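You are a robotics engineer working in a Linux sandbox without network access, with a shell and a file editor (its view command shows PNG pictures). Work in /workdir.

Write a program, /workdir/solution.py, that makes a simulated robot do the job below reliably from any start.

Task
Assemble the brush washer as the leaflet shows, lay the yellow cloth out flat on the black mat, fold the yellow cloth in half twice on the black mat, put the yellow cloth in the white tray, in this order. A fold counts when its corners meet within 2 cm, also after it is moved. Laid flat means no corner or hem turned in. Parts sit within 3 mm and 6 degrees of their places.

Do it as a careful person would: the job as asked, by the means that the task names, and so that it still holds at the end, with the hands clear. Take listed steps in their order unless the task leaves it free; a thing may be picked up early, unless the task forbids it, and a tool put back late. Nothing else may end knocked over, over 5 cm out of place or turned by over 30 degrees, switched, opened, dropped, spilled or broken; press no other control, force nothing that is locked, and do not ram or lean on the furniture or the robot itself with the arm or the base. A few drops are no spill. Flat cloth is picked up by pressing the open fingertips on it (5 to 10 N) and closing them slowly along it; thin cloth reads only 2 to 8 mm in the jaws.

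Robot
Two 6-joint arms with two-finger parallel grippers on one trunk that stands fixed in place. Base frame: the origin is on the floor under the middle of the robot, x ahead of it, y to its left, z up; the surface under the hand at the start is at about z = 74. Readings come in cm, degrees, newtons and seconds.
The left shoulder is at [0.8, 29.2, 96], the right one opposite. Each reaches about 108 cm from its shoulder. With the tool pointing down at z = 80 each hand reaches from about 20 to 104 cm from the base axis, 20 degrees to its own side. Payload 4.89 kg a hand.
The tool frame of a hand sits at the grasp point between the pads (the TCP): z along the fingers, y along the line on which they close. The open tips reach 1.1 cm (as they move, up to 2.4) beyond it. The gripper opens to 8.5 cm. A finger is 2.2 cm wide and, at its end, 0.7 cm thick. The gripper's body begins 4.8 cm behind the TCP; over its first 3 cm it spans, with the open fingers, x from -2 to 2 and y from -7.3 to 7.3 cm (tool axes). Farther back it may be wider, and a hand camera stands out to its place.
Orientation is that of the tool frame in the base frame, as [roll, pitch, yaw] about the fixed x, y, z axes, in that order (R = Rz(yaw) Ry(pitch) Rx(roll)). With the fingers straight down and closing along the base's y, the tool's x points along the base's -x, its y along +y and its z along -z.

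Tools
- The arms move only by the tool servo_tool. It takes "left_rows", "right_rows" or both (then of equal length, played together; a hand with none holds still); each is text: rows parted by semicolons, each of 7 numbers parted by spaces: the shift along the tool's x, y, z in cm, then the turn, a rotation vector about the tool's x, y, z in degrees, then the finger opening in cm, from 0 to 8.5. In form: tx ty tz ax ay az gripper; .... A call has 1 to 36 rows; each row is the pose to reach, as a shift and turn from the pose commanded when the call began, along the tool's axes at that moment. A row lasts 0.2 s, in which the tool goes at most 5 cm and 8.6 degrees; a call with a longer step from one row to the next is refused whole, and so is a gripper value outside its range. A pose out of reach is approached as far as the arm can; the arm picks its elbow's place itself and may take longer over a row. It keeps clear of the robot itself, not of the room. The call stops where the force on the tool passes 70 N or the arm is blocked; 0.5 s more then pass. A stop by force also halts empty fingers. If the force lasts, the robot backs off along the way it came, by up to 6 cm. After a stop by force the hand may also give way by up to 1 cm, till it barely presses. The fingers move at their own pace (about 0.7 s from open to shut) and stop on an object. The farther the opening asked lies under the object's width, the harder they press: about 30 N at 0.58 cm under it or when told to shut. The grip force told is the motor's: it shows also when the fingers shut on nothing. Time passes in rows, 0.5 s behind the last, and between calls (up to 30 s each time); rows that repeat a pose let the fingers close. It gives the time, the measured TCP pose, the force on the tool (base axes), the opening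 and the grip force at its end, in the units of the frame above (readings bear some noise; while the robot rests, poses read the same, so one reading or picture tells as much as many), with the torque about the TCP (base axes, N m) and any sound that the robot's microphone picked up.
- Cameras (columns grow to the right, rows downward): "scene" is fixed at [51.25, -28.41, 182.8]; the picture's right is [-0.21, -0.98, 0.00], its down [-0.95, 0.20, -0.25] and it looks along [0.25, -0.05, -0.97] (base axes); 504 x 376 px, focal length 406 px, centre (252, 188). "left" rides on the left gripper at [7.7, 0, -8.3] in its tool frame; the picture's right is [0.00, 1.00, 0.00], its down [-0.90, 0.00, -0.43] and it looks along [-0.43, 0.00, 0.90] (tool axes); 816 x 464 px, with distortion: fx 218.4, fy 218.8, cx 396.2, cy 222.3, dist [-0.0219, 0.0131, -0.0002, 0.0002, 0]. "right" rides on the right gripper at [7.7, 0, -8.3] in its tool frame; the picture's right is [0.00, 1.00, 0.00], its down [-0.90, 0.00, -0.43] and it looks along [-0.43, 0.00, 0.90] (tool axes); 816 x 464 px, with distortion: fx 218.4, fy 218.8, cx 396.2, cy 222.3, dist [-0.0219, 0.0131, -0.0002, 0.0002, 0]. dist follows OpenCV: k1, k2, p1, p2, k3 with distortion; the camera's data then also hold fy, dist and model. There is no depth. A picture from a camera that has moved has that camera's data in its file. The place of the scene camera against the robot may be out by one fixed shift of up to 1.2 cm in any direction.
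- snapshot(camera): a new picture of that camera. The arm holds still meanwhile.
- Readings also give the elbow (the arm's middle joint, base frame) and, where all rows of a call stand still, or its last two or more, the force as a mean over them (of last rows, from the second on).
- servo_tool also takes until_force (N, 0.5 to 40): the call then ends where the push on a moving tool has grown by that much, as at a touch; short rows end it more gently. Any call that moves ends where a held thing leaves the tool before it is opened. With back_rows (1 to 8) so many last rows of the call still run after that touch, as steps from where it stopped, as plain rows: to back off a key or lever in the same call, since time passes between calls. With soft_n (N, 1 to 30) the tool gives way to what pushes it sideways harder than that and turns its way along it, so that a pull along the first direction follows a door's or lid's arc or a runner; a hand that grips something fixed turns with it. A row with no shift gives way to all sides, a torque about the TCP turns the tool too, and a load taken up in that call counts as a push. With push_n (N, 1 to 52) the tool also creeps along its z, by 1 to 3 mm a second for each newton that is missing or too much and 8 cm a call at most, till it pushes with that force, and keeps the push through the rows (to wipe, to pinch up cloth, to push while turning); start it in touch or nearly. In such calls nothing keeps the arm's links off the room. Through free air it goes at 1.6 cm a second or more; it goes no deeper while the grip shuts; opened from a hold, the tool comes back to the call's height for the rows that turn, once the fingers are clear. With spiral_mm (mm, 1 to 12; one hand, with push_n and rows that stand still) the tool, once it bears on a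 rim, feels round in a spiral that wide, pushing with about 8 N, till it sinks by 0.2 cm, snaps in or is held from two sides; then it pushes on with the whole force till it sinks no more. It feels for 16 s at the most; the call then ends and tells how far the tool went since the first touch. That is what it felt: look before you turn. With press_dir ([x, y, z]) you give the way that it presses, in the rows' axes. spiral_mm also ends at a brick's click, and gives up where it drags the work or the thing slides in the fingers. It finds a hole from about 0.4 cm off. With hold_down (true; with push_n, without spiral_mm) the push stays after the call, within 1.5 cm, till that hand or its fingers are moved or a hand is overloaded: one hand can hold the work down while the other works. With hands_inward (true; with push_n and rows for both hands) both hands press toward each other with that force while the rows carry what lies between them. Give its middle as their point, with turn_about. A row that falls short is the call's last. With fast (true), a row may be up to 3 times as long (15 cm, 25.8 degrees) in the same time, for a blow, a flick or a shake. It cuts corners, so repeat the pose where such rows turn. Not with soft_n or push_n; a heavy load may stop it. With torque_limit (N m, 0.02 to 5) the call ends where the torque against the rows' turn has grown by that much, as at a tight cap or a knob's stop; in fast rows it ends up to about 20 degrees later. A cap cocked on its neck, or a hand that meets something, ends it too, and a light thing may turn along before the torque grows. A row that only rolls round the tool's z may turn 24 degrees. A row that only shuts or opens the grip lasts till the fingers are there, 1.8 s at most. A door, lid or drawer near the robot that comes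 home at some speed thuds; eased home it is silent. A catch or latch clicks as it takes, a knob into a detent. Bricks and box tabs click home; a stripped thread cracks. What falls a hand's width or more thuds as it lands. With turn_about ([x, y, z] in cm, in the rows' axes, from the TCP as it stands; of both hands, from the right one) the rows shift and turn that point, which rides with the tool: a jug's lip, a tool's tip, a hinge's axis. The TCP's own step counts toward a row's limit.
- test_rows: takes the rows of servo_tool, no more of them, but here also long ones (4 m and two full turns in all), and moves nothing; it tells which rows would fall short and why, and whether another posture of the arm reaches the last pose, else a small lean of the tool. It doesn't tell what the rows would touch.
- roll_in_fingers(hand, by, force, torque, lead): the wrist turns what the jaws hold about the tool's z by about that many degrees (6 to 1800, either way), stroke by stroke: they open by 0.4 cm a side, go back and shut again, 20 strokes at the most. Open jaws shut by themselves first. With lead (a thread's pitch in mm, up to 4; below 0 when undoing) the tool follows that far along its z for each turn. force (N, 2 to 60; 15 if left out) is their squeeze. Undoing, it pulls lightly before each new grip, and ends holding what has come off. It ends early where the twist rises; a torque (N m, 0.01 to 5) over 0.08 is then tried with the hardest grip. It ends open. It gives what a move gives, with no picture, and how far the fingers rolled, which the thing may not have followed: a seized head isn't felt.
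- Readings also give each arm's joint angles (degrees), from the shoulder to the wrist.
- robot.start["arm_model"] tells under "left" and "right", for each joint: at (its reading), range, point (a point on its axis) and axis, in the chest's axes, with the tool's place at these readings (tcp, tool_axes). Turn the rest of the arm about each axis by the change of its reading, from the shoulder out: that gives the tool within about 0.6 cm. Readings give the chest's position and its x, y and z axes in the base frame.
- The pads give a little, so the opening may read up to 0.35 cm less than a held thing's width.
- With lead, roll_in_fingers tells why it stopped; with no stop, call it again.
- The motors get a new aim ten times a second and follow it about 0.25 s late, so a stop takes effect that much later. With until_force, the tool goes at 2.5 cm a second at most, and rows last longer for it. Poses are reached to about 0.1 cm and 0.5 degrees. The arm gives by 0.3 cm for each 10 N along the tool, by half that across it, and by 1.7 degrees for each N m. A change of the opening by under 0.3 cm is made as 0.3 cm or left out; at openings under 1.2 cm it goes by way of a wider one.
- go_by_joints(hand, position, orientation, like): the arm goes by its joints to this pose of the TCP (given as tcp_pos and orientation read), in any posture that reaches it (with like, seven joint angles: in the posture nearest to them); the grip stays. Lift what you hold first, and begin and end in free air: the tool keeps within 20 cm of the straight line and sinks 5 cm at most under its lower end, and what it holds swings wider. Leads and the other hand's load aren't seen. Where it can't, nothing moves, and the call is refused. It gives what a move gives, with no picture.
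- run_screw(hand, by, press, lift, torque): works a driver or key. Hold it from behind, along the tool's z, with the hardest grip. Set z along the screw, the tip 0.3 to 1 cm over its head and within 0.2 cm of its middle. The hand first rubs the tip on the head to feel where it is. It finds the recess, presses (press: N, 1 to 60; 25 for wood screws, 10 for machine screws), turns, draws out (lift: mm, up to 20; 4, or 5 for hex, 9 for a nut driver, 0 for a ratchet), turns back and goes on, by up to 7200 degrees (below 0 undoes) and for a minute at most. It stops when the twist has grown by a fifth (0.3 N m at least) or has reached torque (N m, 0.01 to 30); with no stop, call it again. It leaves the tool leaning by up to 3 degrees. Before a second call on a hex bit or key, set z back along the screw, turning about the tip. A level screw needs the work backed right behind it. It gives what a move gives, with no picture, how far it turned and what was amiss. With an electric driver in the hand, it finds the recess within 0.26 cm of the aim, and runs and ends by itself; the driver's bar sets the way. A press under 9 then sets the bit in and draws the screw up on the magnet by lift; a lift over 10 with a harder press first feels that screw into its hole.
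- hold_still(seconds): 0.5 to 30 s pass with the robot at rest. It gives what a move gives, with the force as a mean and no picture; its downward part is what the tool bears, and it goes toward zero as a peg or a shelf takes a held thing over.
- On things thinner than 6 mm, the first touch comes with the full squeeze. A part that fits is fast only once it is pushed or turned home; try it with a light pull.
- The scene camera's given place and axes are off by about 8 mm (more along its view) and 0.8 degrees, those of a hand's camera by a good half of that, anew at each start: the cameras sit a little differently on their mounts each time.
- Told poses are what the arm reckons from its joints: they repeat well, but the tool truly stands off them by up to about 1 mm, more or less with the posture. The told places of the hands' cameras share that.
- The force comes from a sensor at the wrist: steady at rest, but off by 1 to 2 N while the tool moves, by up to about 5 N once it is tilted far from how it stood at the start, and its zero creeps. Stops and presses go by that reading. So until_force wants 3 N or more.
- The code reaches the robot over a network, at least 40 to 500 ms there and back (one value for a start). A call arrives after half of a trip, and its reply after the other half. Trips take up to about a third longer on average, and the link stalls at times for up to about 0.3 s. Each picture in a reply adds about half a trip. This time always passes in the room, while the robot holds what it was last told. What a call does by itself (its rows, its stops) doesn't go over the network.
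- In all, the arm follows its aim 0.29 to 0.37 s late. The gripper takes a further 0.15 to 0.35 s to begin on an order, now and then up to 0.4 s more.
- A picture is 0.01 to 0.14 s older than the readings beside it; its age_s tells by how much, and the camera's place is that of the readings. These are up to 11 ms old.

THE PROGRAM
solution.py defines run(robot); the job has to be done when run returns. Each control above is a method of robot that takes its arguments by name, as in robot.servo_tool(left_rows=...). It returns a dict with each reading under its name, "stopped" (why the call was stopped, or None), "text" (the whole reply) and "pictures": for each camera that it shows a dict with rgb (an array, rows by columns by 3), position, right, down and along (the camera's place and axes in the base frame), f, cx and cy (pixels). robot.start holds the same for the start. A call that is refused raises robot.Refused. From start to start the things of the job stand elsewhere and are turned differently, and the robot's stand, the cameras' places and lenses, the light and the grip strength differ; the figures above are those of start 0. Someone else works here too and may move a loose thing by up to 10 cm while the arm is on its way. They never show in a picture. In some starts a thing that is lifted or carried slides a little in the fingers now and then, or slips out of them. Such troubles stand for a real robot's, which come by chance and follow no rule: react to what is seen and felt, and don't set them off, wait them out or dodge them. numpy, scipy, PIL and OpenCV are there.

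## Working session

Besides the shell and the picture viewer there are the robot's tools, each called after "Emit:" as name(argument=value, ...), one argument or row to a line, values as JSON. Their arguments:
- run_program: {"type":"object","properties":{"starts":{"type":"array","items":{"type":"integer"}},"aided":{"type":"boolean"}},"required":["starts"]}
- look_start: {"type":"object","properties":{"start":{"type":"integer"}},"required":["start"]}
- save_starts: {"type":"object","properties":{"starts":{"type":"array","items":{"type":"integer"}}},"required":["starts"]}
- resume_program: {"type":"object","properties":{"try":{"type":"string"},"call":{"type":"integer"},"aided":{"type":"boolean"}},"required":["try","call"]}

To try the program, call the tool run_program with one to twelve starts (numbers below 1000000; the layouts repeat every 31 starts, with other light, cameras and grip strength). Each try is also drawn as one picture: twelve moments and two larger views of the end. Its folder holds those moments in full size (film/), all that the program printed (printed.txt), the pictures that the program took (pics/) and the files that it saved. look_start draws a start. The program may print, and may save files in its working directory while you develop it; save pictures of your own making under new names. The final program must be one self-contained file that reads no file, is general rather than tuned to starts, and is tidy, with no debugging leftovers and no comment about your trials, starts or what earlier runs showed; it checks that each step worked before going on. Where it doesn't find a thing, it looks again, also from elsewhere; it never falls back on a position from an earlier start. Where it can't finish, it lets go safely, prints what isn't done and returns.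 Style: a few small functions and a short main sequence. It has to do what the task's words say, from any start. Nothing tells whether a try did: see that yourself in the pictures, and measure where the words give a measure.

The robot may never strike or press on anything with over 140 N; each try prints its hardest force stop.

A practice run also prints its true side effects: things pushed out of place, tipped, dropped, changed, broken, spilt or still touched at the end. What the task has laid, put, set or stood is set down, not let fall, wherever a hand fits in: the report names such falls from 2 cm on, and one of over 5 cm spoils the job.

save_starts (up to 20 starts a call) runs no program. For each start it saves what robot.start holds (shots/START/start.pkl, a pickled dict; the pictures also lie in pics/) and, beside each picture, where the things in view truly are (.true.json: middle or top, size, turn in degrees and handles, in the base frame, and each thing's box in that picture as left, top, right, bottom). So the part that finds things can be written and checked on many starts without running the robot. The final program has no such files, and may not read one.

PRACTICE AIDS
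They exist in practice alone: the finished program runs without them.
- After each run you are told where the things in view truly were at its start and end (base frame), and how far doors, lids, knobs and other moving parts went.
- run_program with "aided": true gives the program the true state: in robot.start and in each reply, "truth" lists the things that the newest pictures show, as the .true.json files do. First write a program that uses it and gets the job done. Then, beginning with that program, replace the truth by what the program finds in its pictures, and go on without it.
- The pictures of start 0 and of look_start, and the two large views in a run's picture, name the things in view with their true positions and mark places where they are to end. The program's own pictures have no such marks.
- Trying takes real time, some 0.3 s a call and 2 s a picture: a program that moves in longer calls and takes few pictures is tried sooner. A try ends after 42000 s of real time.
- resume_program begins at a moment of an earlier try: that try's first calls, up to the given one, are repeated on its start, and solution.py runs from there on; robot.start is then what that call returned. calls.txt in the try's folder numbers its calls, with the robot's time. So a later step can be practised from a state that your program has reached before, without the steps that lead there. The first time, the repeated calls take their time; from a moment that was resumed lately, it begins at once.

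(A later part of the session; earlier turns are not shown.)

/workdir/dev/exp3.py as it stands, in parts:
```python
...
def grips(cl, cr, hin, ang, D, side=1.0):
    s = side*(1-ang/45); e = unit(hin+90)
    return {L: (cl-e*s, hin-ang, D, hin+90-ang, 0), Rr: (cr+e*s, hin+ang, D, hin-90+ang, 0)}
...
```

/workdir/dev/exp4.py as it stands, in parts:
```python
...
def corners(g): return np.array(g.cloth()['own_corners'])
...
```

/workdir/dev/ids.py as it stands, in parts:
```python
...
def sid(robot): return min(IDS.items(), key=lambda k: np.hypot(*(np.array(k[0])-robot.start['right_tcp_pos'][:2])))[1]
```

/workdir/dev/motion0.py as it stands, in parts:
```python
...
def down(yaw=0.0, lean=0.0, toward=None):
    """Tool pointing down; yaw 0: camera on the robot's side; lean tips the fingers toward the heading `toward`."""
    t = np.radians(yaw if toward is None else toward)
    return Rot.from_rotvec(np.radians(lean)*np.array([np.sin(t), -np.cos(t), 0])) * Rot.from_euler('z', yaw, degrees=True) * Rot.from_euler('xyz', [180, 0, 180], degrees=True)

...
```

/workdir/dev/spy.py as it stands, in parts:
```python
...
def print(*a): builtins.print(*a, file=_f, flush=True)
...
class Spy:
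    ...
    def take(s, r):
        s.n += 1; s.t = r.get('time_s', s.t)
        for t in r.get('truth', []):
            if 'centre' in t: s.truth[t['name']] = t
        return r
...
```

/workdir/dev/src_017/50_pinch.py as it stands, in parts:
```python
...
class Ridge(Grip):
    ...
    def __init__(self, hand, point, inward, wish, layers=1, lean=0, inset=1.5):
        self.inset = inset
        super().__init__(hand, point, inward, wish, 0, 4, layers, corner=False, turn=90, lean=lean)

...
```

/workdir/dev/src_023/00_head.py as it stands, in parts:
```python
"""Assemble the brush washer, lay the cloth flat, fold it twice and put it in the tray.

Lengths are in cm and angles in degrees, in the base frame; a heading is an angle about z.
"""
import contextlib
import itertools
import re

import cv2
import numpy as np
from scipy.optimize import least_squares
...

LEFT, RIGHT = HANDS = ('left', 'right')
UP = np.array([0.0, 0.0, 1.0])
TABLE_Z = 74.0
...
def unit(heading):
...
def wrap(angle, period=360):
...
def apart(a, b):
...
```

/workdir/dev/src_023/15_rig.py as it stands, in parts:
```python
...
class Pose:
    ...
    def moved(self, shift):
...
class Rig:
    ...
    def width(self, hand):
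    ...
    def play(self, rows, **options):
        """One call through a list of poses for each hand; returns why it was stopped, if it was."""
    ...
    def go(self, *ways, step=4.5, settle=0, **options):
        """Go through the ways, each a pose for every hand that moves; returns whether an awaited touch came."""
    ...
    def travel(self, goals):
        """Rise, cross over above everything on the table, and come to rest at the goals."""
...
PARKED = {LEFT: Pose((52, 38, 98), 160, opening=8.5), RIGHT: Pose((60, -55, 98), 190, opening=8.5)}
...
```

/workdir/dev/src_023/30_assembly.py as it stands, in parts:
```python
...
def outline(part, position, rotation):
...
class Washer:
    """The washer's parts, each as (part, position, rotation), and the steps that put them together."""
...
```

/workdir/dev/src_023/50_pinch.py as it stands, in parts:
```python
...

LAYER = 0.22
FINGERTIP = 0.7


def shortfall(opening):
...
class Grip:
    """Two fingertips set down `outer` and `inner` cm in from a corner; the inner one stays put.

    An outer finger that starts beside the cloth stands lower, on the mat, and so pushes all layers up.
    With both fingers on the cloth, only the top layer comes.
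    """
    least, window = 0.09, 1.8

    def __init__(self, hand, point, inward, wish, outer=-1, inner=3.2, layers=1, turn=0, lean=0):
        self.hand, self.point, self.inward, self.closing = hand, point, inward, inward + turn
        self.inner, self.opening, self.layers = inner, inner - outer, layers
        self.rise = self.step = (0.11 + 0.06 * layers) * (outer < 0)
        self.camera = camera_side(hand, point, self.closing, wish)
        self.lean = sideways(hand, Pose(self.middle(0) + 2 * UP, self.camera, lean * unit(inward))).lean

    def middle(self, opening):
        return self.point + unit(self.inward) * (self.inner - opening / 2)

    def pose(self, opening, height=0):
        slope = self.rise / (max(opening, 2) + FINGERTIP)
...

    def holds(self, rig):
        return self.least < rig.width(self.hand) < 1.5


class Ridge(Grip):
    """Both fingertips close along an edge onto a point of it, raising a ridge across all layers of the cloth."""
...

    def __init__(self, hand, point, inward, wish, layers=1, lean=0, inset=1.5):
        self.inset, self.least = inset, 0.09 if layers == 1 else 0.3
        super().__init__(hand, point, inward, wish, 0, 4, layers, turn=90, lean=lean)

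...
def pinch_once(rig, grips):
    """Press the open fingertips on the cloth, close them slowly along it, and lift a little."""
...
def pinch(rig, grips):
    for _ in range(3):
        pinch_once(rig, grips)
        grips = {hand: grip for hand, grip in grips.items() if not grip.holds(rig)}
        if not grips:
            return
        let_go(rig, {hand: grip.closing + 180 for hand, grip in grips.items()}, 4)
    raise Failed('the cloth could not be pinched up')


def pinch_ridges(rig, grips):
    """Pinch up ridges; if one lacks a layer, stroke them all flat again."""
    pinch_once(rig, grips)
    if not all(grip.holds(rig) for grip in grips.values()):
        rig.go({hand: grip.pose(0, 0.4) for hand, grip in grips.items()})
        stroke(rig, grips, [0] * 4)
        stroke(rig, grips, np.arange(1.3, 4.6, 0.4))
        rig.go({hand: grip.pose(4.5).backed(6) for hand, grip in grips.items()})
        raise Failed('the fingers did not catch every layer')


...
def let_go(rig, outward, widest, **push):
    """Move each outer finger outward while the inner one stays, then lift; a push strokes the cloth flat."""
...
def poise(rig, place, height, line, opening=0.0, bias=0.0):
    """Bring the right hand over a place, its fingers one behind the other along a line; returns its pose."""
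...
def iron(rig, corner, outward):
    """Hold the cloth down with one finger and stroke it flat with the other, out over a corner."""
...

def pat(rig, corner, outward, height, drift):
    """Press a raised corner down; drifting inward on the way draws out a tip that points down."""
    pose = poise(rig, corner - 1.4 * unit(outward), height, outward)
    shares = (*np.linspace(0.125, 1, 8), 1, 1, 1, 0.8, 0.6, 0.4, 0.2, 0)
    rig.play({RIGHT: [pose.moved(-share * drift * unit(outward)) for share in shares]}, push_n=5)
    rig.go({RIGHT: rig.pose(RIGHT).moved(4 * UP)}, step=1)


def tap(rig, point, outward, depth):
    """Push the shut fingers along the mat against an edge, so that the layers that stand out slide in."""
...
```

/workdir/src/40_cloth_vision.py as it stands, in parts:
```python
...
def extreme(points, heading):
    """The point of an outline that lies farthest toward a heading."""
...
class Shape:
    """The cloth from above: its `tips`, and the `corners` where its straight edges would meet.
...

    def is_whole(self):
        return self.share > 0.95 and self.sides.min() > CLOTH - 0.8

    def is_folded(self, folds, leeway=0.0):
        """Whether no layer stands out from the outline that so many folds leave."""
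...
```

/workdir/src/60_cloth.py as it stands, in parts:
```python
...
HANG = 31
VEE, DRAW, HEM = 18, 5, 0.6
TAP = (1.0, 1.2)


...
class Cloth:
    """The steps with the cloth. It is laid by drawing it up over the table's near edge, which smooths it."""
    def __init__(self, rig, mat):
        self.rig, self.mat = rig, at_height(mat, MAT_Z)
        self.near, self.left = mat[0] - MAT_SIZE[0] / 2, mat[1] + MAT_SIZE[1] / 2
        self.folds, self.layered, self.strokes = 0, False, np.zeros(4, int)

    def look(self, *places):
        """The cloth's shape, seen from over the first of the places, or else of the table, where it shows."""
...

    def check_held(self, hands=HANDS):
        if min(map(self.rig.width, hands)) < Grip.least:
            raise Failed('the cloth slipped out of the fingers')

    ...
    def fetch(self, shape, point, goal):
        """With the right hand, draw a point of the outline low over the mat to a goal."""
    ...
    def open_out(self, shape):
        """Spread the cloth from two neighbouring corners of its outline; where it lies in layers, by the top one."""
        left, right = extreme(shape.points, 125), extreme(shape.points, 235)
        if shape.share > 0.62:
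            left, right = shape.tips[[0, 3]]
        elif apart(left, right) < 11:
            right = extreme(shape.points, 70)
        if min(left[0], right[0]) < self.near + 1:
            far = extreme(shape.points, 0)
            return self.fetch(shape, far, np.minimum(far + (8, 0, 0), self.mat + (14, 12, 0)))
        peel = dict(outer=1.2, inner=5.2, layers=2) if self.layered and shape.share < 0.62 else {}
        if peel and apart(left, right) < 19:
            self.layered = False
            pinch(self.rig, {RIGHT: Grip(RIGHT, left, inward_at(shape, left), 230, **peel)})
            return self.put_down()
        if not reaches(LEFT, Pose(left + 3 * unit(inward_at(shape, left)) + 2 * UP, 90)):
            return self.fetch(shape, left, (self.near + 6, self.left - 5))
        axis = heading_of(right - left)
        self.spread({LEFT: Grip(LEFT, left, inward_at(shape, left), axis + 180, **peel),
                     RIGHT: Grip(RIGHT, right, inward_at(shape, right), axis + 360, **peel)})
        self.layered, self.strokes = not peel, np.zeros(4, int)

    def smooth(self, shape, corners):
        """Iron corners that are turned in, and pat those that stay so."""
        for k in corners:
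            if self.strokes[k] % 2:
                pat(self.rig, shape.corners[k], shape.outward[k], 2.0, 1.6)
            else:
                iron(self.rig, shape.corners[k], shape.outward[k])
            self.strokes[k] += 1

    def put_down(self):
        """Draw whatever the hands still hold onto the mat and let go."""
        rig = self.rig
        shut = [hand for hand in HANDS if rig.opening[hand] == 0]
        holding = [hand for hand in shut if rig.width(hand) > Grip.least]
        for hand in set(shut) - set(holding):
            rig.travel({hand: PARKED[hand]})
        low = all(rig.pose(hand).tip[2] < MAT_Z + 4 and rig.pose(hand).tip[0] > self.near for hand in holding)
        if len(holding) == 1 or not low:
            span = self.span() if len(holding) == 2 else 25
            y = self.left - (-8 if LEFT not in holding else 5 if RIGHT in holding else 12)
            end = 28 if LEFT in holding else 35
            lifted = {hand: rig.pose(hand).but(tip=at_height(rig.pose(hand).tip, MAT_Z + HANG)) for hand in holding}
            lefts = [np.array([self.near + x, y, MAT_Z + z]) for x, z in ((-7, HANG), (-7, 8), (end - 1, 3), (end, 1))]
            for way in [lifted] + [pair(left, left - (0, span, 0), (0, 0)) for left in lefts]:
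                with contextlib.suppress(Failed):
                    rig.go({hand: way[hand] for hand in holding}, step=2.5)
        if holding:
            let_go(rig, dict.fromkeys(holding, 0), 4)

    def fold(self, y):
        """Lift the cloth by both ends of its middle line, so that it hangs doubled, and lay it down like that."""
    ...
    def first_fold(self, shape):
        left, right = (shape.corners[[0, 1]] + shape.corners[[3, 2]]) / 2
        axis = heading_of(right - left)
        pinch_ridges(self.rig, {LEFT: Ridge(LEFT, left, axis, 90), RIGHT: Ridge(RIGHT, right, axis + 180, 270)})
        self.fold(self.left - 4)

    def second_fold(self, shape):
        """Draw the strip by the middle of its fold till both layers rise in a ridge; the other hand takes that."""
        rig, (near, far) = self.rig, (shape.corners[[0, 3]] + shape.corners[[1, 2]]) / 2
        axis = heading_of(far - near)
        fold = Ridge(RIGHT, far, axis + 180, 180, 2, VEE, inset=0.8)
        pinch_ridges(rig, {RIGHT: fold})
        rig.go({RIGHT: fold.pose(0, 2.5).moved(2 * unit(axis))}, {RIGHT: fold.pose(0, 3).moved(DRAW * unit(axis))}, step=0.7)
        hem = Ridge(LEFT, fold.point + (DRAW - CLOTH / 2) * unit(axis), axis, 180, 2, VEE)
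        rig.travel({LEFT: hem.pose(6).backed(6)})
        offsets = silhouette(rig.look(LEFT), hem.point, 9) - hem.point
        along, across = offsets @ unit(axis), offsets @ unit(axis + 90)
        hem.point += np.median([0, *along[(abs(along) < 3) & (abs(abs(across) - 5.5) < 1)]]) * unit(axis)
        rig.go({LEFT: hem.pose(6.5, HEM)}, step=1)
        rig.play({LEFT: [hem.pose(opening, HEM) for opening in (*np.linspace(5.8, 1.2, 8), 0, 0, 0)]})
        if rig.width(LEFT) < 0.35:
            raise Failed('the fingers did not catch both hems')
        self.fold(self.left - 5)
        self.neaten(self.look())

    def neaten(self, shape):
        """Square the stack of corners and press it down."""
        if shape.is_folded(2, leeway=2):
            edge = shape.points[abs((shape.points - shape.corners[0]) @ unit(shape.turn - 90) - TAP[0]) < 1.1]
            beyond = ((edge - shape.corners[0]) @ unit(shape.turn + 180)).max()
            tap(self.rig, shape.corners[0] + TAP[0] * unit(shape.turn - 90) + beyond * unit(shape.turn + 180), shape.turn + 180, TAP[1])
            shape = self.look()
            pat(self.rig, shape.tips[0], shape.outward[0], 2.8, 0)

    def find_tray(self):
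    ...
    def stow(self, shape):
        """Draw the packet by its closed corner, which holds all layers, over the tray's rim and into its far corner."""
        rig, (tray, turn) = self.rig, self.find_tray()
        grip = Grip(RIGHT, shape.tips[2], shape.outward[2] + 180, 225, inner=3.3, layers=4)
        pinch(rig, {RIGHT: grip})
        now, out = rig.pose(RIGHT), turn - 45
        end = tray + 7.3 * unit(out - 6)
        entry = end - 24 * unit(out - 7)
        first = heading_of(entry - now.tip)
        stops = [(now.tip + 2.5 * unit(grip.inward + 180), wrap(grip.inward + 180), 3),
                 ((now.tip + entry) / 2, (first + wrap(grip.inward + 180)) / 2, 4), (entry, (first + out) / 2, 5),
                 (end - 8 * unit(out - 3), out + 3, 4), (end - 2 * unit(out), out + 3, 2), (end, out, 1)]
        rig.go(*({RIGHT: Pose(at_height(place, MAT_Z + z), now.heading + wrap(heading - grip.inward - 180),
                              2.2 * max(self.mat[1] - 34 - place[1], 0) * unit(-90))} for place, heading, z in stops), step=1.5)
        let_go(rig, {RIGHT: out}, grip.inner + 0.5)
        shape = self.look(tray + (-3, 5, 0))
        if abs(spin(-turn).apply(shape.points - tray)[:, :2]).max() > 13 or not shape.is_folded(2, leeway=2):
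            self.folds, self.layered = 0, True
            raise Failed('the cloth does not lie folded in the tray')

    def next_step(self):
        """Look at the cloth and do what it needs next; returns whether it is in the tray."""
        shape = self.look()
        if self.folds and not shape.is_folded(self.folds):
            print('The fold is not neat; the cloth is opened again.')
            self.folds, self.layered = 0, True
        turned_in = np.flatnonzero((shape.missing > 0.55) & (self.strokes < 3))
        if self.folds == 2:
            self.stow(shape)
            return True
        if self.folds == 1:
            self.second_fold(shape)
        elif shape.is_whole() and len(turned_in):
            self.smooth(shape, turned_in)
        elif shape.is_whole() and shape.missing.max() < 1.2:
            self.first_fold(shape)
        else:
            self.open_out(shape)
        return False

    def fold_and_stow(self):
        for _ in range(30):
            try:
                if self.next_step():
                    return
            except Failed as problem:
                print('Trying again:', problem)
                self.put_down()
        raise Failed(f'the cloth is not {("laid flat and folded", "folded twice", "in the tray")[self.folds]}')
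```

```bash
cd /workdir; python3 - <<'P'
import re
def sub(f, a, b):
    s = open(f).read(); assert s.count(a) == 1, (f, a, s.count(a)); open(f, 'w').write(s.replace(a, b))
p = 'src/50_pinch.py'
sub(p, '''LAYER = 0.22
FINGERTIP = 0.7
''', '''LAYER = 0.22
FINGERTIP = 0.7
SOME_CLOTH, ALL_LAYERS = 0.12, 0.3
''')
sub(p, '''    least, window = 0.09, 1.8

    def __init__(self, hand, point, inward, wish, outer=-1, inner=3.2, layers=1, turn=0, lean=0):
        self.hand, self.point, self.inward, self.closing = hand, point, inward, inward + turn
        self.inner, self.opening, self.layers = inner, inner - outer, layers
''', '''    window = 1.8

    def __init__(self, hand, point, inward, wish, outer=-1, inner=3.2, layers=1, turn=0, lean=0):
        self.hand, self.point, self.inward, self.closing = hand, point, inward, inward + turn
        self.inner, self.opening, self.layers = inner, inner - outer, layers
''')
sub(p, '''
    def holds(self, rig):
        return self.least < rig.width(self.hand) < 1.5
''', '')
sub(p, '''        self.inset, self.least = inset, 0.09 if layers == 1 else 0.3
''', '''        self.inset = inset
''')
sub(p, '''        grips = {hand: grip for hand, grip in grips.items() if not grip.holds(rig)}
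''', '''        grips = {hand: grip for hand, grip in grips.items() if not SOME_CLOTH < rig.width(hand) < 1.5}
''')
sub(p, '''def pinch_ridges(rig, grips):
    """Pinch up ridges; if one lacks a layer, stroke them all flat again."""
    pinch_once(rig, grips)
    if not all(grip.holds(rig) for grip in grips.values()):
''', '''def pinch_layers(rig, grips, least):
    """Pinch up the cloth; if a grip reads thinner than it should, stroke them all flat again."""
    pinch_once(rig, grips)
    if not all(least < rig.width(hand) < 1.5 for hand in grips):
''')
sub(p, '''def pat(rig, corner, outward, height, drift):
    """Press a raised corner down; drifting inward on the way draws out a tip that points down."""
    pose = poise(rig, corner - 1.4 * unit(outward), height, outward)
    shares = (*np.linspace(0.125, 1, 8), 1, 1, 1, 0.8, 0.6, 0.4, 0.2, 0)
    rig.play({RIGHT: [pose.moved(-share * drift * unit(outward)) for share in shares]}, push_n=5)
''', '''def pat(rig, point, outward):
    """Press the cloth down just inside a point of its outline."""
    pose = poise(rig, point - 1.4 * unit(outward), 2.8, outward)
    rig.play({RIGHT: [pose] * 16}, push_n=5)
''')
c = 'src/60_cloth.py'
sub(c, '''VEE, DRAW, HEM = 18, 5, 0.6
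TAP = (1.0, 1.2)
''', '''VEE, DRAW, HEM = 18, 5, 1.2
''')
sub(c, '''self.folds, self.layered, self.strokes = 0, False, np.zeros(4, int)

    def look''', '''self.folds, self.layered, self.strokes, self.misses = 0, False, np.zeros(4, int), 0

    def look''')
sub(c, '''    def check_held(self, hands=HANDS):
        if min(map(self.rig.width, hands)) < Grip.least:
''', '''    def by_turns(self, *choices):
        """The first choice, and another one after each miss."""
        return choices[self.misses % len(choices)]

    def check_held(self):
        if min(map(self.rig.width, HANDS)) < SOME_CLOTH - 0.03:
''')
sub(c, '''        if min(left[0], right[0]) < self.near + 1:
            far = extreme(shape.points, 0)
            return self.fetch(shape, far, np.minimum(far + (8, 0, 0), self.mat + (14, 12, 0)))
''', '''        nearest = min(left, right, key=lambda point: point[0])
        if nearest[0] < self.near + 1:
            point = min(shape.points, key=lambda point: apart(point, (self.near + 9, nearest[1])))
            return self.fetch(shape, point, (max(point[0], self.near + 7) + 8, point[1]))
''')
sub(c, '''    def smooth(self, shape, corners):
        """Iron corners that are turned in, and pat those that stay so."""
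        for k in corners:
            if self.strokes[k] % 2:
                pat(self.rig, shape.corners[k], shape.outward[k], 2.0, 1.6)
            else:
                iron(self.rig, shape.corners[k], shape.outward[k])
            self.strokes[k] += 1

    def put_down(self):
        """Draw whatever the hands still hold onto the mat and let go."""
        rig = self.rig
        shut = [hand for hand in HANDS if rig.opening[hand] == 0]
        holding = [hand for hand in shut if rig.width(hand) > Grip.least]
        for hand in set(shut) - set(holding):
            rig.travel({hand: PARKED[hand]})
''', '''    def smooth(self, shape, corners):
        for k in corners:
            self.strokes[k] += 1
            iron(self.rig, shape.corners[k], shape.outward[k])

    def put_down(self):
        """Draw whatever the hands still hold onto the mat and let go."""
        rig = self.rig
        holding = [hand for hand in HANDS if rig.opening[hand] == 0 and rig.width(hand) > SOME_CLOTH - 0.03]
        for hand in set(HANDS) - set(holding) if holding else ():
            with contextlib.suppress(Failed):
                rig.travel({hand: PARKED[hand]})
''')
sub(c, '''        if holding:
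            let_go(rig, dict.fromkeys(holding, 0), 4)
''', '''        for hand in holding:
            with contextlib.suppress(Failed):
                let_go(rig, {hand: 0}, 4)
''')
sub(c, '''        pinch_ridges(self.rig, {LEFT: Ridge(LEFT, left, axis, 90), RIGHT: Ridge(RIGHT, right, axis + 180, 270)})
        self.fold(self.left - 4)
''', '''        inset = self.by_turns(1.5, 1.9, 1.2)
        pinch_layers(self.rig, {LEFT: Ridge(LEFT, left, axis, 90, inset), RIGHT: Ridge(RIGHT, right, axis + 180, 270, inset)},
                     SOME_CLOTH)
        self.fold(self.left - 3)
''')
sub(p, '''inward, wish, layers=1, lean=0, inset=1.5):''', '''inward, wish, inset, layers=1, lean=0):''')
sub(c, '''        fold = Ridge(RIGHT, far, axis + 180, 180, 2, VEE, inset=0.8)
        pinch_ridges(rig, {RIGHT: fold})
''', '''        fold = Ridge(RIGHT, far, axis + 180, 180, self.by_turns(1.1, 0.8, 1.5), 2, VEE)
        pinch_layers(rig, {RIGHT: fold}, ALL_LAYERS)
''')
sub(c, '''axis, 180, 2, VEE)
        rig.travel''', '''axis, 180, 1.5, 2, VEE)
        rig.travel''')
sub(c, '''        if rig.width(LEFT) < 0.35:''', '''        if rig.width(LEFT) < ALL_LAYERS:''')
sub(c, '''            edge = shape.points[abs((shape.points - shape.corners[0]) @ unit(shape.turn - 90) - TAP[0]) < 1.1]
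            beyond = ((edge - shape.corners[0]) @ unit(shape.turn + 180)).max()
            tap(self.rig, shape.corners[0] + TAP[0] * unit(shape.turn - 90) + beyond * unit(shape.turn + 180), shape.turn + 180, TAP[1])
            shape = self.look()
            pat(self.rig, shape.tips[0], shape.outward[0], 2.8, 0)
''', '''            tap(self.rig, shape.beside(0, 3, shape.turn + 180), shape.turn + 180, 1.8)
            shape = self.look()
            pat(self.rig, shape.tips[0], shape.outward[0])
''')
sub(c, '''225, inner=3.3, layers=4)
        pinch(rig, {RIGHT: grip})
''', '''225, inner=self.by_turns(3.3, 4.2, 2.8), layers=4)
        pinch_layers(rig, {RIGHT: grip}, ALL_LAYERS if self.misses < 3 else SOME_CLOTH)
''')
sub(c, '''(shape.missing > 0.55) & (self.strokes < 3))''', '''shape.missing > np.take((0.55, 1.0, 1.0, np.inf), self.strokes))''')
sub(c, '''                if self.next_step():
                    return
            except Failed as problem:
                print('Trying again:', problem)
                self.put_down()
''', '''                if self.next_step():
                    return
                self.misses = 0
            except Failed as problem:
                print('Trying again:', problem)
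                self.misses += 1
                self.put_down()
''')
v = 'src/40_cloth_vision.py'
sub(v, '''    def is_whole(self):''', '''    def beside(self, corner, distance, outward):
        """The outermost point of the side that faces outward, over a finger's width, at a distance from a corner."""
        along = unit(outward + 90) * np.sign(wrap(outward - self.outward[corner]))
        start = self.corners[corner] + distance * along
        edge = self.points[abs((self.points - start) @ along) < 1.1]
        return start + ((edge - start) @ unit(outward)).max() * unit(outward)

    def is_whole(self):''')
P
cat > dev/expG.py <<'E'
def neaten(c, shape):
    if not shape.is_folded(2, leeway=2): return
    for op in OPS:
        print('  op', op)
        if op == 'crease': pat(c.rig, shape.beside(3, 1.8, shape.turn), shape.turn)
        if op == 'tap': tap(c.rig, shape.beside(0, 3, shape.turn + 180), shape.turn + 180, DEPTH)
        if op == 'pat': pat(c.rig, shape.tips[0], shape.outward[0])
        else: shape = c.look()
Cloth.neaten = neaten
_next = Cloth.next_step
def next_step(c):
    if SPY.t > CAP: print('CAPPED'); return True
    return _next(c)
Cloth.next_step = next_step
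_run = run
def run(robot):
    global SPY, HEM, OPS, DEPTH, CAP; SPY = Spy(robot); k = STARTS.index(sid(robot))
    OPS, DEPTH, HEM, CAP = (('crease', 'tap', 'pat'), ('tap', 'crease', 'pat'))[k % 2], (1.8, 2.6)[k // 2 % 2], (0.6, 1.2, 1.8)[k // 4], 560
    print('HEM', HEM, OPS, DEPTH)
    Washer.assemble = lambda w: 0
    try: _run(SPY)
    except Exception: print('CRASH', traceback.format_exc()[-400:])
E
dev/build.sh dev/expG.py; python3 - <<'P'
import numpy as np
exec(''.join(open('/workdir/src/'+f).read() for f in ('00_head.py','10_view.py','40_cloth_vision.py')))
t=np.linspace(0,15,100); pts=np.array([(x,0,74) for x in t]+[(15,y,74) for y in t]+[(x,15,74) for x in t[::-1]]+[(0,y,74) for y in t[::-1]])
s=Shape(pts); print(s.corners.round(1), s.beside(0,3,s.turn+180), s.beside(3,1.8,s.turn))
P
cat dev/mock3.py | head -60; python3 dev/mock3.py 2 14 >/dev/null 2>&1; grep '==\|!!\|Trying\|CRASH' /tmp/mock/log.txt | head
```

```text
[[-0. 15. 74.]
 [ 0.  0. 74.]
 [15.  0. 74.]
 [15. 15. 74.]] [-1.26175722e-16  1.20000000e+01  7.40000000e+01] [15.  13.2 74. ]
exec(open('/workdir/dev/mock2.py').read().split("if __name__")[0])
import cv2
sil0=S.silhouette
def real(f,centre):
    d=pickle.load(open(f,'rb')); d['rgb']=cv2.imread(f[:-3]+'jpg')[:,:,::-1]; return sil0(S.View(d,d['mount']),centre,28)
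for k in sys.argv[1:]:
    m=setup(k); mat=np.array(m.T['black mat']['top']); st={'n':0}; tray=np.array(m.T['white tray']['centre'])-mat
    if hasattr(S,'Washer'): S.Washer.assemble=lambda w:0
    def rect(x0,x1,y0,y1):
        c=np.array([[x0,y0,0],[x1,y0,0],[x1,y1,0],[x0,y1,0]],float)+mat; return np.vstack([np.linspace(c[i],c[(i+1)%4],300) for i in range(4)])
    F=sorted(glob.glob('/workdir/runs/011_start%s/*look_r.pkl'%k))
    sq=rect(-17.5,11.8,-10.3,19); cut=sq[(sq-mat)@S.unit(45)<20.3]; pk=rect(-18,-3,2,17); strip=rect(-17.5,-3,-11.8,17.5)
    once=[cut,cut,sq,strip,pk,pk,pk]
    seq=[real(f,mat+(-3,2,0)) for f in F[:2]]+[rect(-18,8,-7,18)]+once+([pk,strip]+once if S.STARTS.index(int(k)) in (0,7,9) else [])+[rect(tray[0]-7.5,tray[0]+7.5,tray[1]-7.5,tray[1]+7.5)]
    def sil(view,centre,reach,z=0):
        if reach==28: st['n']+=1; st['P']=seq[min(st['n']-1,len(seq)-1)]
        if reach==9: return rect(-14,1,-9,14)
        return st['P']
    S.silhouette=sil; m.held=0.4; S.print('== start',k); S.run(m); S.print('time',round(m.t))
== start 2
Trying again: the cloth does not lie folded in the tray
== start 14
```

```bash
cd /workdir; python3 - <<'P'
s=open('dev/mock3.py').read()
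s=s.replace("once=[cut,cut,sq,strip,pk,pk,pk]","once=[cut,sq,strip]+[pk]*int(os.environ.get('PK',3))").replace("+([pk,strip]+once if S.STARTS.index(int(k)) in (0,7,9) else [])","").replace("import cv2","import cv2,os")
open('dev/mock3.py','w').write(s)
P
PK=4 python3 dev/mock3.py 2 14 3 >/dev/null 2>&1; grep '==\|!!\|Trying\|CRASH\|time\|op ' /tmp/mock/log.txt | head -30; tail -5 solution.py
```

```text
== start 2
  op crease
  op tap
  op pat
time 365
== start 14
  op crease
  op tap
  op pat
time 367
== start 3
  op tap
  op crease
  op pat
time 365
    OPS, DEPTH, HEM, CAP = (('crease', 'tap', 'pat'), ('tap', 'crease', 'pat'))[k % 2], (1.8, 2.6)[k // 2 % 2], (0.6, 1.2, 1.8)[k // 4], 560
    print('HEM', HEM, OPS, DEPTH)
    Washer.assemble = lambda w: 0
    try: _run(SPY)
    except Exception: print('CRASH', traceback.format_exc()[-400:])
```

Emit:
run_program(
  starts=[2,3,4,6,10,13,14,20,21,24,25,30],
  aided=true,
)

```text
start 2: the program ran to its end; ended at 455 s after 180 calls; force stops 0; side effects: none; picture: runs/028_start2/film.png
truly, at the start (base frame, cm): brush washer base middle [77.4, -1.0, 75.1], turned 80.0 degrees; rinsing tank middle [97.3, 5.1, 76.2], turned -111.0 degrees; scrubbing plate middle [90.2, -3.6, 76.9], turned -139.0 degrees; notched brush rest middle [63.1, 2.0, 76.0], turned 159.0 degrees; yellow cloth middle [76.8, -36.0, 76.1], its own corners [[78.8, -34.5, 74.3], [85.7, -38.9, 74.3], [68.5, -42.4, 74.3], [68.2, -25.2, 74.4]], 28% lying open; black mat top [78.8, -32.7, 74.2], turned -90.0 degrees; white tray top [81.1, -69.1, 74.4], turned -96.0 degrees
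truly, at the end (base frame, cm): brush washer base middle [77.4, -1.0, 75.1], turned 80.0 degrees; rinsing tank middle [97.3, 5.1, 76.2], turned -111.0 degrees; scrubbing plate middle [90.2, -3.6, 76.9], turned -139.0 degrees; notched brush rest middle [63.1, 2.0, 76.0], turned 159.0 degrees; yellow cloth middle [81.8, -72.0, 74.8], its own corners [[75.1, -64.6, 75.0], [75.0, -66.1, 75.6], [74.6, -66.1, 75.5], [74.8, -65.1, 74.8]], 25% lying open; black mat top [78.8, -32.7, 74.2], turned -90.0 degrees; white tray top [81.1, -69.1, 74.4], turned -96.0 degrees; white tray middle [81.1, -69.1, 75.0], turned -96.0 degrees

start 3: the program ran to its end; ended at 369 s after 171 calls; force stops 0; side effects: none; picture: runs/028_start3/film.png
truly, at the start (base frame, cm): brush washer base middle [79.3, -4.2, 75.1], turned 172.0 degrees; rinsing tank middle [77.7, 6.8, 76.2], turned 46.0 degrees; scrubbing plate middle [96.3, -2.1, 76.9], turned -111.0 degrees; notched brush rest middle [63.7, -6.1, 76.0], turned 18.0 degrees; yellow cloth middle [75.8, -39.8, 75.8], its own corners [[77.2, -36.4, 74.3], [82.3, -41.8, 74.3], [69.0, -48.9, 74.3], [64.2, -30.6, 74.3]], 29% lying open; black mat top [78.8, -32.7, 74.2], turned -90.0 degrees; white tray top [77.0, -70.5, 74.4], turned -90.0 degrees
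truly, at the end (base frame, cm): brush washer base middle [79.3, -4.2, 75.1], turned 172.0 degrees; rinsing tank middle [77.7, 6.8, 76.2], turned 46.0 degrees; scrubbing plate middle [96.3, -2.1, 76.9], turned -111.0 degrees; notched brush rest middle [63.7, -6.1, 76.0], turned 18.0 degrees; yellow cloth middle [76.6, -71.8, 74.8], its own corners [[69.5, -64.2, 74.8], [70.0, -66.4, 76.0], [68.8, -66.5, 75.1], [69.2, -64.6, 75.1]], 28% lying open; black mat top [78.8, -32.7, 74.2], turned -90.0 degrees; white tray top [77.0, -70.5, 74.4], turned -90.0 degrees; white tray middle [77.0, -70.5, 75.0], turned -90.0 degrees

start 4: the program ran to its end; ended at 389 s after 162 calls; force stops 0; side effects: none; picture: runs/028_start4/film.png
truly, at the start (base frame, cm): brush washer base middle [95.9, -5.4, 75.1], turned 36.0 degrees; rinsing tank middle [74.0, -1.4, 76.2], turned 67.0 degrees; scrubbing plate middle [89.9, 7.4, 76.9], turned -108.0 degrees; notched brush rest middle [61.6, 4.5, 76.0], turned 134.0 degrees; yellow cloth middle [77.4, -35.5, 75.9], its own corners [[77.7, -32.4, 74.3], [82.9, -37.8, 74.3], [68.5, -41.6, 74.3], [68.2, -24.4, 74.4]], 31% lying open; black mat top [78.8, -32.7, 74.2], turned -90.0 degrees; white tray top [81.1, -68.4, 74.4], turned -83.0 degrees; sepia wash bottle cap middle [76.2, 82.3, 82.2], turned -89.0 degrees; grey paint bottle cap middle [74.1, 85.5, 84.5], turned -84.0 degrees; sepia wash bottle middle [76.2, 82.3, 79.4], turned -89.0 degrees; thin dark resin sliver middle [65.3, 86.7, 76.1], turned -60.0 degrees; grey paint bottle middle [74.1, 85.5, 80.5], turned -84.0 degrees; green paintbrush middle [58.5, 89.8, 76.3], turned -62.0 degrees; black paint bottle cap middle [71.5, 91.9, 82.3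], turned 94.0 degrees; black paint bottle middle [71.5, 91.9, 79.4], turned 94.0 degrees; yellow flat paintbrush middle [76.7, 87.1, 76.5], turned 156.0 degrees
truly, at the end (base frame, cm): brush washer base middle [95.9, -5.4, 75.1], turned 36.0 degrees; rinsing tank middle [74.0, -1.4, 76.2], turned 67.0 degrees; scrubbing plate middle [89.9, 7.4, 76.9], turned -108.0 degrees; notched brush rest middle [61.6, 4.5, 76.0], turned 134.0 degrees; yellow cloth middle [81.7, -67.8, 74.8], its own corners [[75.9, -59.7, 74.8], [75.9, -61.0, 76.5], [74.8, -60.9, 75.4], [75.7, -60.2, 74.7]], 27% lying open; black mat top [78.8, -32.7, 74.2], turned -90.0 degrees; white tray top [81.1, -68.4, 74.4], turned -83.0 degrees; white tray middle [81.1, -68.4, 75.0], turned -83.0 degrees

start 6: the program ran to its end; ended at 337 s after 142 calls; force stops 0; side effects: none; picture: runs/028_start6/film.png
truly, at the start (base frame, cm): brush washer base middle [78.7, 4.7, 75.1], turned 57.0 degrees; rinsing tank middle [72.9, -10.4, 76.3], turned -130.0 degrees; scrubbing plate middle [65.7, 0.1, 76.9], turned -42.0 degrees; notched brush rest middle [94.6, -1.1, 76.0], turned 25.0 degrees; yellow cloth middle [75.8, -28.9, 76.0], its own corners [[78.2, -25.5, 74.3], [81.0, -32.3, 74.3], [66.4, -36.9, 74.3], [67.7, -15.9, 74.5]], 36% lying open; black mat top [78.8, -32.7, 74.2], turned -90.0 degrees; white tray top [78.5, -69.9, 74.4], turned -84.0 degrees; white tray middle [78.5, -69.9, 75.0], turned -84.0 degrees
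truly, at the end (base frame, cm): brush washer base middle [78.7, 4.7, 75.1], turned 57.0 degrees; rinsing tank middle [73.4, -9.9, 76.3], turned -118.0 degrees; scrubbing plate middle [65.7, 0.1, 76.9], turned -42.0 degrees; notched brush rest middle [94.6, -1.1, 76.0], turned 25.0 degrees; yellow cloth middle [79.2, -70.2, 74.8], its own corners [[73.5, -62.2, 74.6], [73.4, -62.9, 76.3], [72.6, -62.7, 74.9], [72.7, -63.1, 74.5]], 26% lying open; black mat top [78.8, -32.7, 74.2], turned -90.0 degrees; white tray top [78.5, -69.9, 74.4], turned -84.0 degrees; white tray middle [78.5, -69.9, 75.0], turned -84.0 degrees

start 10: the program ran to its end; ended at 574 s after 293 calls; force stops 0; side effects: none; picture: runs/028_start10/film.png
truly, at the start (base frame, cm): brush washer base middle [65.8, -6.0, 75.1], turned 90.0 degrees; rinsing tank middle [83.0, -2.3, 76.2], turned -106.0 degrees; scrubbing plate middle [95.2, 4.9, 76.9], turned -68.0 degrees; notched brush rest middle [75.8, 8.2, 76.0], turned 83.0 degrees; yellow cloth middle [77.4, -27.8, 76.1], its own corners [[77.7, -25.7, 74.3], [85.7, -29.8, 74.3], [71.3, -37.2, 74.3], [67.0, -18.4, 74.3]], 31% lying open; black mat top [78.8, -32.7, 74.2], turned -90.0 degrees; white tray top [82.2, -67.7, 74.4], turned -87.0 degrees; white tray middle [82.2, -67.7, 75.0], turned -87.0 degrees
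truly, at the end (base frame, cm): brush washer base middle [66.3, -5.4, 75.1], turned 73.0 degrees; rinsing tank middle [83.0, -2.3, 76.2], turned -106.0 degrees; scrubbing plate middle [95.2, 4.9, 76.9], turned -68.0 degrees; notched brush rest middle [75.8, 8.2, 76.0], turned 83.0 degrees; yellow cloth middle [74.7, -27.8, 75.5], its own corners [[68.6, -41.5, 75.0], [63.5, -29.2, 74.3], [87.6, -22.1, 76.2], [66.0, -31.0, 75.2]], 29% lying open; black mat top [78.8, -32.7, 74.2], turned -90.0 degrees; white tray top [82.2, -67.7, 74.4], turned -87.0 degrees; white tray middle [82.2, -67.7, 75.0], turned -87.0 degrees

start 13: the program ran to its end; ended at 602 s after 272 calls; force stops 0; side effects: none; picture: runs/028_start13/film.png
truly, at the start (base frame, cm): brush washer base middle [71.6, 2.9, 75.1], turned 167.0 degrees; rinsing tank middle [95.8, 2.1, 76.2], turned -77.0 degrees; scrubbing plate middle [79.7, -6.2, 76.9], turned -69.0 degrees; notched brush rest middle [83.2, 1.7, 76.0], turned -48.0 degrees; yellow cloth middle [77.7, -30.5, 75.8], its own corners [[77.1, -28.9, 74.3], [84.1, -30.0, 74.3], [72.6, -41.5, 74.3], [65.3, -22.8, 74.3]], 33% lying open; black mat top [78.8, -32.7, 74.2], turned -90.0 degrees; white tray top [73.1, -67.8, 74.4], turned -82.0 degrees; white tray middle [73.1, -67.8, 75.0], turned -82.0 degrees
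truly, at the end (base frame, cm): brush washer base middle [71.6, 2.9, 75.1], turned 167.0 degrees; rinsing tank middle [95.8, 2.1, 76.2], turned -77.0 degrees; scrubbing plate middle [79.7, -6.2, 76.9], turned -69.0 degrees; notched brush rest middle [83.2, 1.7, 76.0], turned -48.0 degrees; yellow cloth middle [75.8, -28.8, 74.4], its own corners [[90.5, -43.2, 74.9], [89.2, -14.8, 75.4], [60.8, -14.3, 74.8], [62.1, -42.6, 74.8]], 98% lying open; black mat top [78.8, -32.7, 74.2], turned -90.0 degrees; white tray top [73.1, -67.8, 74.4], turned -82.0 degrees; white tray middle [73.1, -67.8, 75.0], turned -82.0 degrees

start 14: the program ran to its end; ended at 617 s after 313 calls; force stops 1, the hardest at 84 N; side effects: none; picture: runs/028_start14/film.png
truly, at the start (base frame, cm): brush washer base middle [65.7, -6.8, 75.1], turned 150.0 degrees; rinsing tank middle [89.3, -8.2, 76.2], turned -153.0 degrees; scrubbing plate middle [80.8, -13.7, 76.9], turned 180.0 degrees; notched brush rest middle [91.4, 0.2, 76.0], turned 134.0 degrees; yellow cloth middle [81.9, -36.6, 75.6], its own corners [[83.5, -34.8, 74.3], [87.0, -41.1, 74.3], [71.2, -40.3, 74.3], [75.9, -23.7, 74.4]], 29% lying open; black mat top [78.8, -37.7, 74.2], turned -90.0 degrees; white tray top [72.1, -73.2, 74.4], turned -90.0 degrees
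truly, at the end (base frame, cm): brush washer base middle [71.1, -10.3, 75.1], turned 166.0 degrees; rinsing tank middle [89.3, -8.2, 76.2], turned -153.0 degrees; scrubbing plate middle [80.9, -13.6, 76.9], turned -180.0 degrees; notched brush rest middle [91.4, 0.2, 76.0], turned 134.0 degrees; yellow cloth middle [77.7, -34.8, 74.6], its own corners [[69.8, -42.1, 75.2], [93.7, -36.6, 74.3], [72.7, -31.7, 74.3], [58.7, -32.5, 74.2]], 66% lying open; black mat top [78.8, -37.7, 74.2], turned -90.0 degrees; white tray top [72.1, -73.2, 74.4], turned -90.0 degrees; white tray middle [72.1, -73.2, 75.0], turned -90.0 degrees

start 20: the program ran to its end; ended at 590 s after 267 calls; force stops 0; side effects: none; picture: runs/028_start20/film.png
truly, at the start (base frame, cm): brush washer base middle [66.7, -9.2, 75.2], turned -75.0 degrees; rinsing tank middle [65.3, 4.6, 76.2], turned -132.0 degrees; scrubbing plate middle [94.7, -1.1, 76.9], turned 76.0 degrees; notched brush rest middle [85.7, 4.9, 76.0], turned 149.0 degrees; yellow cloth middle [82.8, -37.5, 76.3], its own corners [[82.5, -33.9, 74.3], [89.5, -36.7, 74.3], [77.6, -48.2, 74.3], [70.1, -30.7, 74.5]], 31% lying open; black mat top [78.8, -32.7, 74.2], turned -90.0 degrees; white tray top [80.7, -66.8, 74.4], turned -92.0 degrees
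truly, at the end (base frame, cm): brush washer base middle [66.8, -6.7, 75.2], turned -94.0 degrees; rinsing tank middle [65.3, 4.6, 76.2], turned -132.0 degrees; scrubbing plate middle [94.7, -1.1, 76.9], turned 76.0 degrees; notched brush rest middle [85.7, 4.9, 76.0], turned 149.0 degrees; yellow cloth middle [72.0, -23.0, 74.6], its own corners [[57.0, -36.3, 75.2], [62.9, -13.3, 77.5], [84.9, -8.5, 75.4], [85.5, -36.8, 75.1]], 91% lying open; black mat top [78.8, -32.7, 74.2], turned -90.0 degrees; white tray top [80.7, -66.8, 74.4], turned -92.0 degrees; white tray middle [80.7, -66.8, 75.0], turned -92.0 degrees

start 21: the program ran to its end; ended at 387 s after 158 calls; force stops 0; side effects: none; picture: runs/028_start21/film.png
truly, at the start (base frame, cm): brush washer base middle [81.4, -2.9, 75.1], turned -48.0 degrees; rinsing tank middle [76.4, 10.6, 76.2], turned -136.0 degrees; scrubbing plate middle [96.4, 3.6, 76.9], turned 142.0 degrees; notched brush rest middle [67.8, 6.1, 76.0], turned 63.0 degrees; yellow cloth middle [80.6, -29.9, 75.9], its own corners [[80.0, -26.3, 74.3], [86.4, -29.6, 74.3], [75.0, -39.9, 74.3], [67.1, -23.5, 74.3]], 33% lying open; black mat top [78.8, -32.7, 74.2], turned -90.0 degrees; white tray top [79.6, -68.9, 74.4], turned -76.0 degrees; white tray middle [79.6, -68.9, 75.0], turned -76.0 degrees
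truly, at the end (base frame, cm): brush washer base middle [81.4, -2.9, 75.1], turned -48.0 degrees; rinsing tank middle [76.4, 10.6, 76.2], turned -136.0 degrees; scrubbing plate middle [96.4, 3.6, 76.9], turned 142.0 degrees; notched brush rest middle [67.8, 6.1, 76.0], turned 63.0 degrees; yellow cloth middle [79.2, -69.4, 74.8], its own corners [[71.6, -62.6, 74.5], [71.6, -64.5, 76.1], [71.0, -64.7, 75.2], [71.1, -63.3, 74.7]], 27% lying open; black mat top [78.8, -32.7, 74.2], turned -90.0 degrees; white tray top [79.6, -68.9, 74.4], turned -76.0 degrees; white tray middle [79.6, -68.9, 75.0], turned -76.0 degrees

start 24: the program ran to its end; ended at 597 s after 294 calls; force stops 2, the hardest at 89 N; side effects: none; picture: runs/028_start24/film.png
truly, at the start (base frame, cm): brush washer base middle [62.8, -8.1, 75.1], turned -179.0 degrees; rinsing tank middle [79.1, -2.5, 76.2], turned -82.0 degrees; scrubbing plate middle [69.9, 11.1, 76.9], turned 108.0 degrees; notched brush rest middle [69.4, 0.4, 76.0], turned 97.0 degrees; yellow cloth middle [79.3, -35.6, 76.0], its own corners [[78.9, -32.8, 74.6], [84.4, -36.6, 74.3], [73.1, -44.7, 74.3], [66.3, -28.5, 74.4]], 33% lying open; black mat top [78.8, -32.7, 74.2], turned -90.0 degrees; white tray top [81.8, -70.2, 74.4], turned -83.0 degrees; white tray middle [81.8, -70.2, 75.0], turned -83.0 degrees
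truly, at the end (base frame, cm): brush washer base middle [62.8, -7.8, 75.1], turned -179.0 degrees; rinsing tank middle [79.1, -2.5, 76.2], turned -82.0 degrees; scrubbing plate middle [69.9, 11.1, 76.9], turned 108.0 degrees; notched brush rest middle [69.4, 0.4, 76.0], turned 97.0 degrees; yellow cloth middle [76.1, -29.3, 74.5], its own corners [[61.9, -44.8, 74.3], [61.9, -16.2, 75.7], [90.2, -16.5, 75.9], [90.5, -41.8, 75.1]], 92% lying open; black mat top [78.8, -32.7, 74.2], turned -90.0 degrees; white tray top [81.8, -70.2, 74.4], turned -83.0 degrees; white tray middle [81.8, -70.2, 75.0], turned -83.0 degrees

start 25: the program ran to its end; ended at 427 s after 196 calls; force stops 0; side effects: none; picture: runs/028_start25/film.png
truly, at the start (base frame, cm): brush washer base middle [92.8, 1.1, 75.1], turned -14.0 degrees; rinsing tank middle [79.9, -7.9, 76.2], turned -124.0 degrees; scrubbing plate middle [76.5, 3.7, 76.9], turned 176.0 degrees; notched brush rest middle [63.2, 10.2, 76.0], turned -126.0 degrees; yellow cloth middle [80.5, -28.7, 76.0], its own corners [[79.8, -28.2, 74.3], [86.4, -30.3, 74.3], [75.7, -38.8, 74.3], [67.7, -22.2, 74.4]], 31% lying open; black mat top [78.8, -32.7, 74.2], turned -90.0 degrees; white tray top [79.3, -70.5, 74.4], turned -93.0 degrees
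truly, at the end (base frame, cm): brush washer base middle [92.8, 1.1, 75.1], turned -14.0 degrees; rinsing tank middle [70.1, -5.9, 76.2], turned -124.0 degrees; scrubbing plate middle [76.5, 3.7, 76.9], turned 176.0 degrees; notched brush rest middle [63.2, 10.2, 76.0], turned -126.0 degrees; yellow cloth middle [80.7, -69.7, 74.8], its own corners [[77.0, -60.8, 75.2], [77.2, -60.7, 74.5], [77.2, -60.8, 76.9], [76.6, -61.6, 75.3]], 26% lying open; black mat top [78.8, -32.7, 74.2], turned -90.0 degrees; white tray top [79.3, -70.5, 74.4], turned -93.0 degrees; white tray middle [79.3, -70.5, 75.0], turned -93.0 degrees

start 30: the program ran to its end; ended at 596 s after 286 calls; force stops 0; side effects: none; picture: runs/028_start30/film.png
truly, at the start (base frame, cm): brush washer base middle [78.3, -6.8, 75.1], turned -92.0 degrees; rinsing tank middle [98.0, 2.1, 76.2], turned 46.0 degrees; scrubbing plate middle [76.1, 4.2, 76.9], turned -57.0 degrees; notched brush rest middle [90.2, -10.4, 76.0], turned 21.0 degrees; yellow cloth middle [82.6, -39.1, 76.1], its own corners [[84.7, -37.3, 74.3], [88.0, -43.2, 74.3], [73.0, -41.4, 74.3], [73.9, -27.8, 74.4]], 26% lying open; black mat top [78.8, -37.7, 74.2], turned -90.0 degrees; white tray top [77.1, -74.4, 74.4], turned -104.0 degrees
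truly, at the end (base frame, cm): brush washer base middle [78.3, -6.8, 75.1], turned -92.0 degrees; rinsing tank middle [98.0, 2.1, 76.2], turned 46.0 degrees; scrubbing plate middle [76.1, 4.2, 76.9], turned -57.0 degrees; notched brush rest middle [90.2, -10.4, 76.0], turned 21.0 degrees; yellow cloth middle [69.3, -27.2, 74.6], its own corners [[63.5, -19.1, 75.3], [62.8, -20.3, 74.5], [63.1, -20.1, 74.3], [64.3, -19.7, 74.6]], 27% lying open; black mat top [78.8, -37.7, 74.2], turned -90.0 degrees; white tray top [77.1, -74.4, 74.4], turned -104.0 degrees; white tray middle [77.1, -74.4, 75.0], turned -104.0 degrees
```

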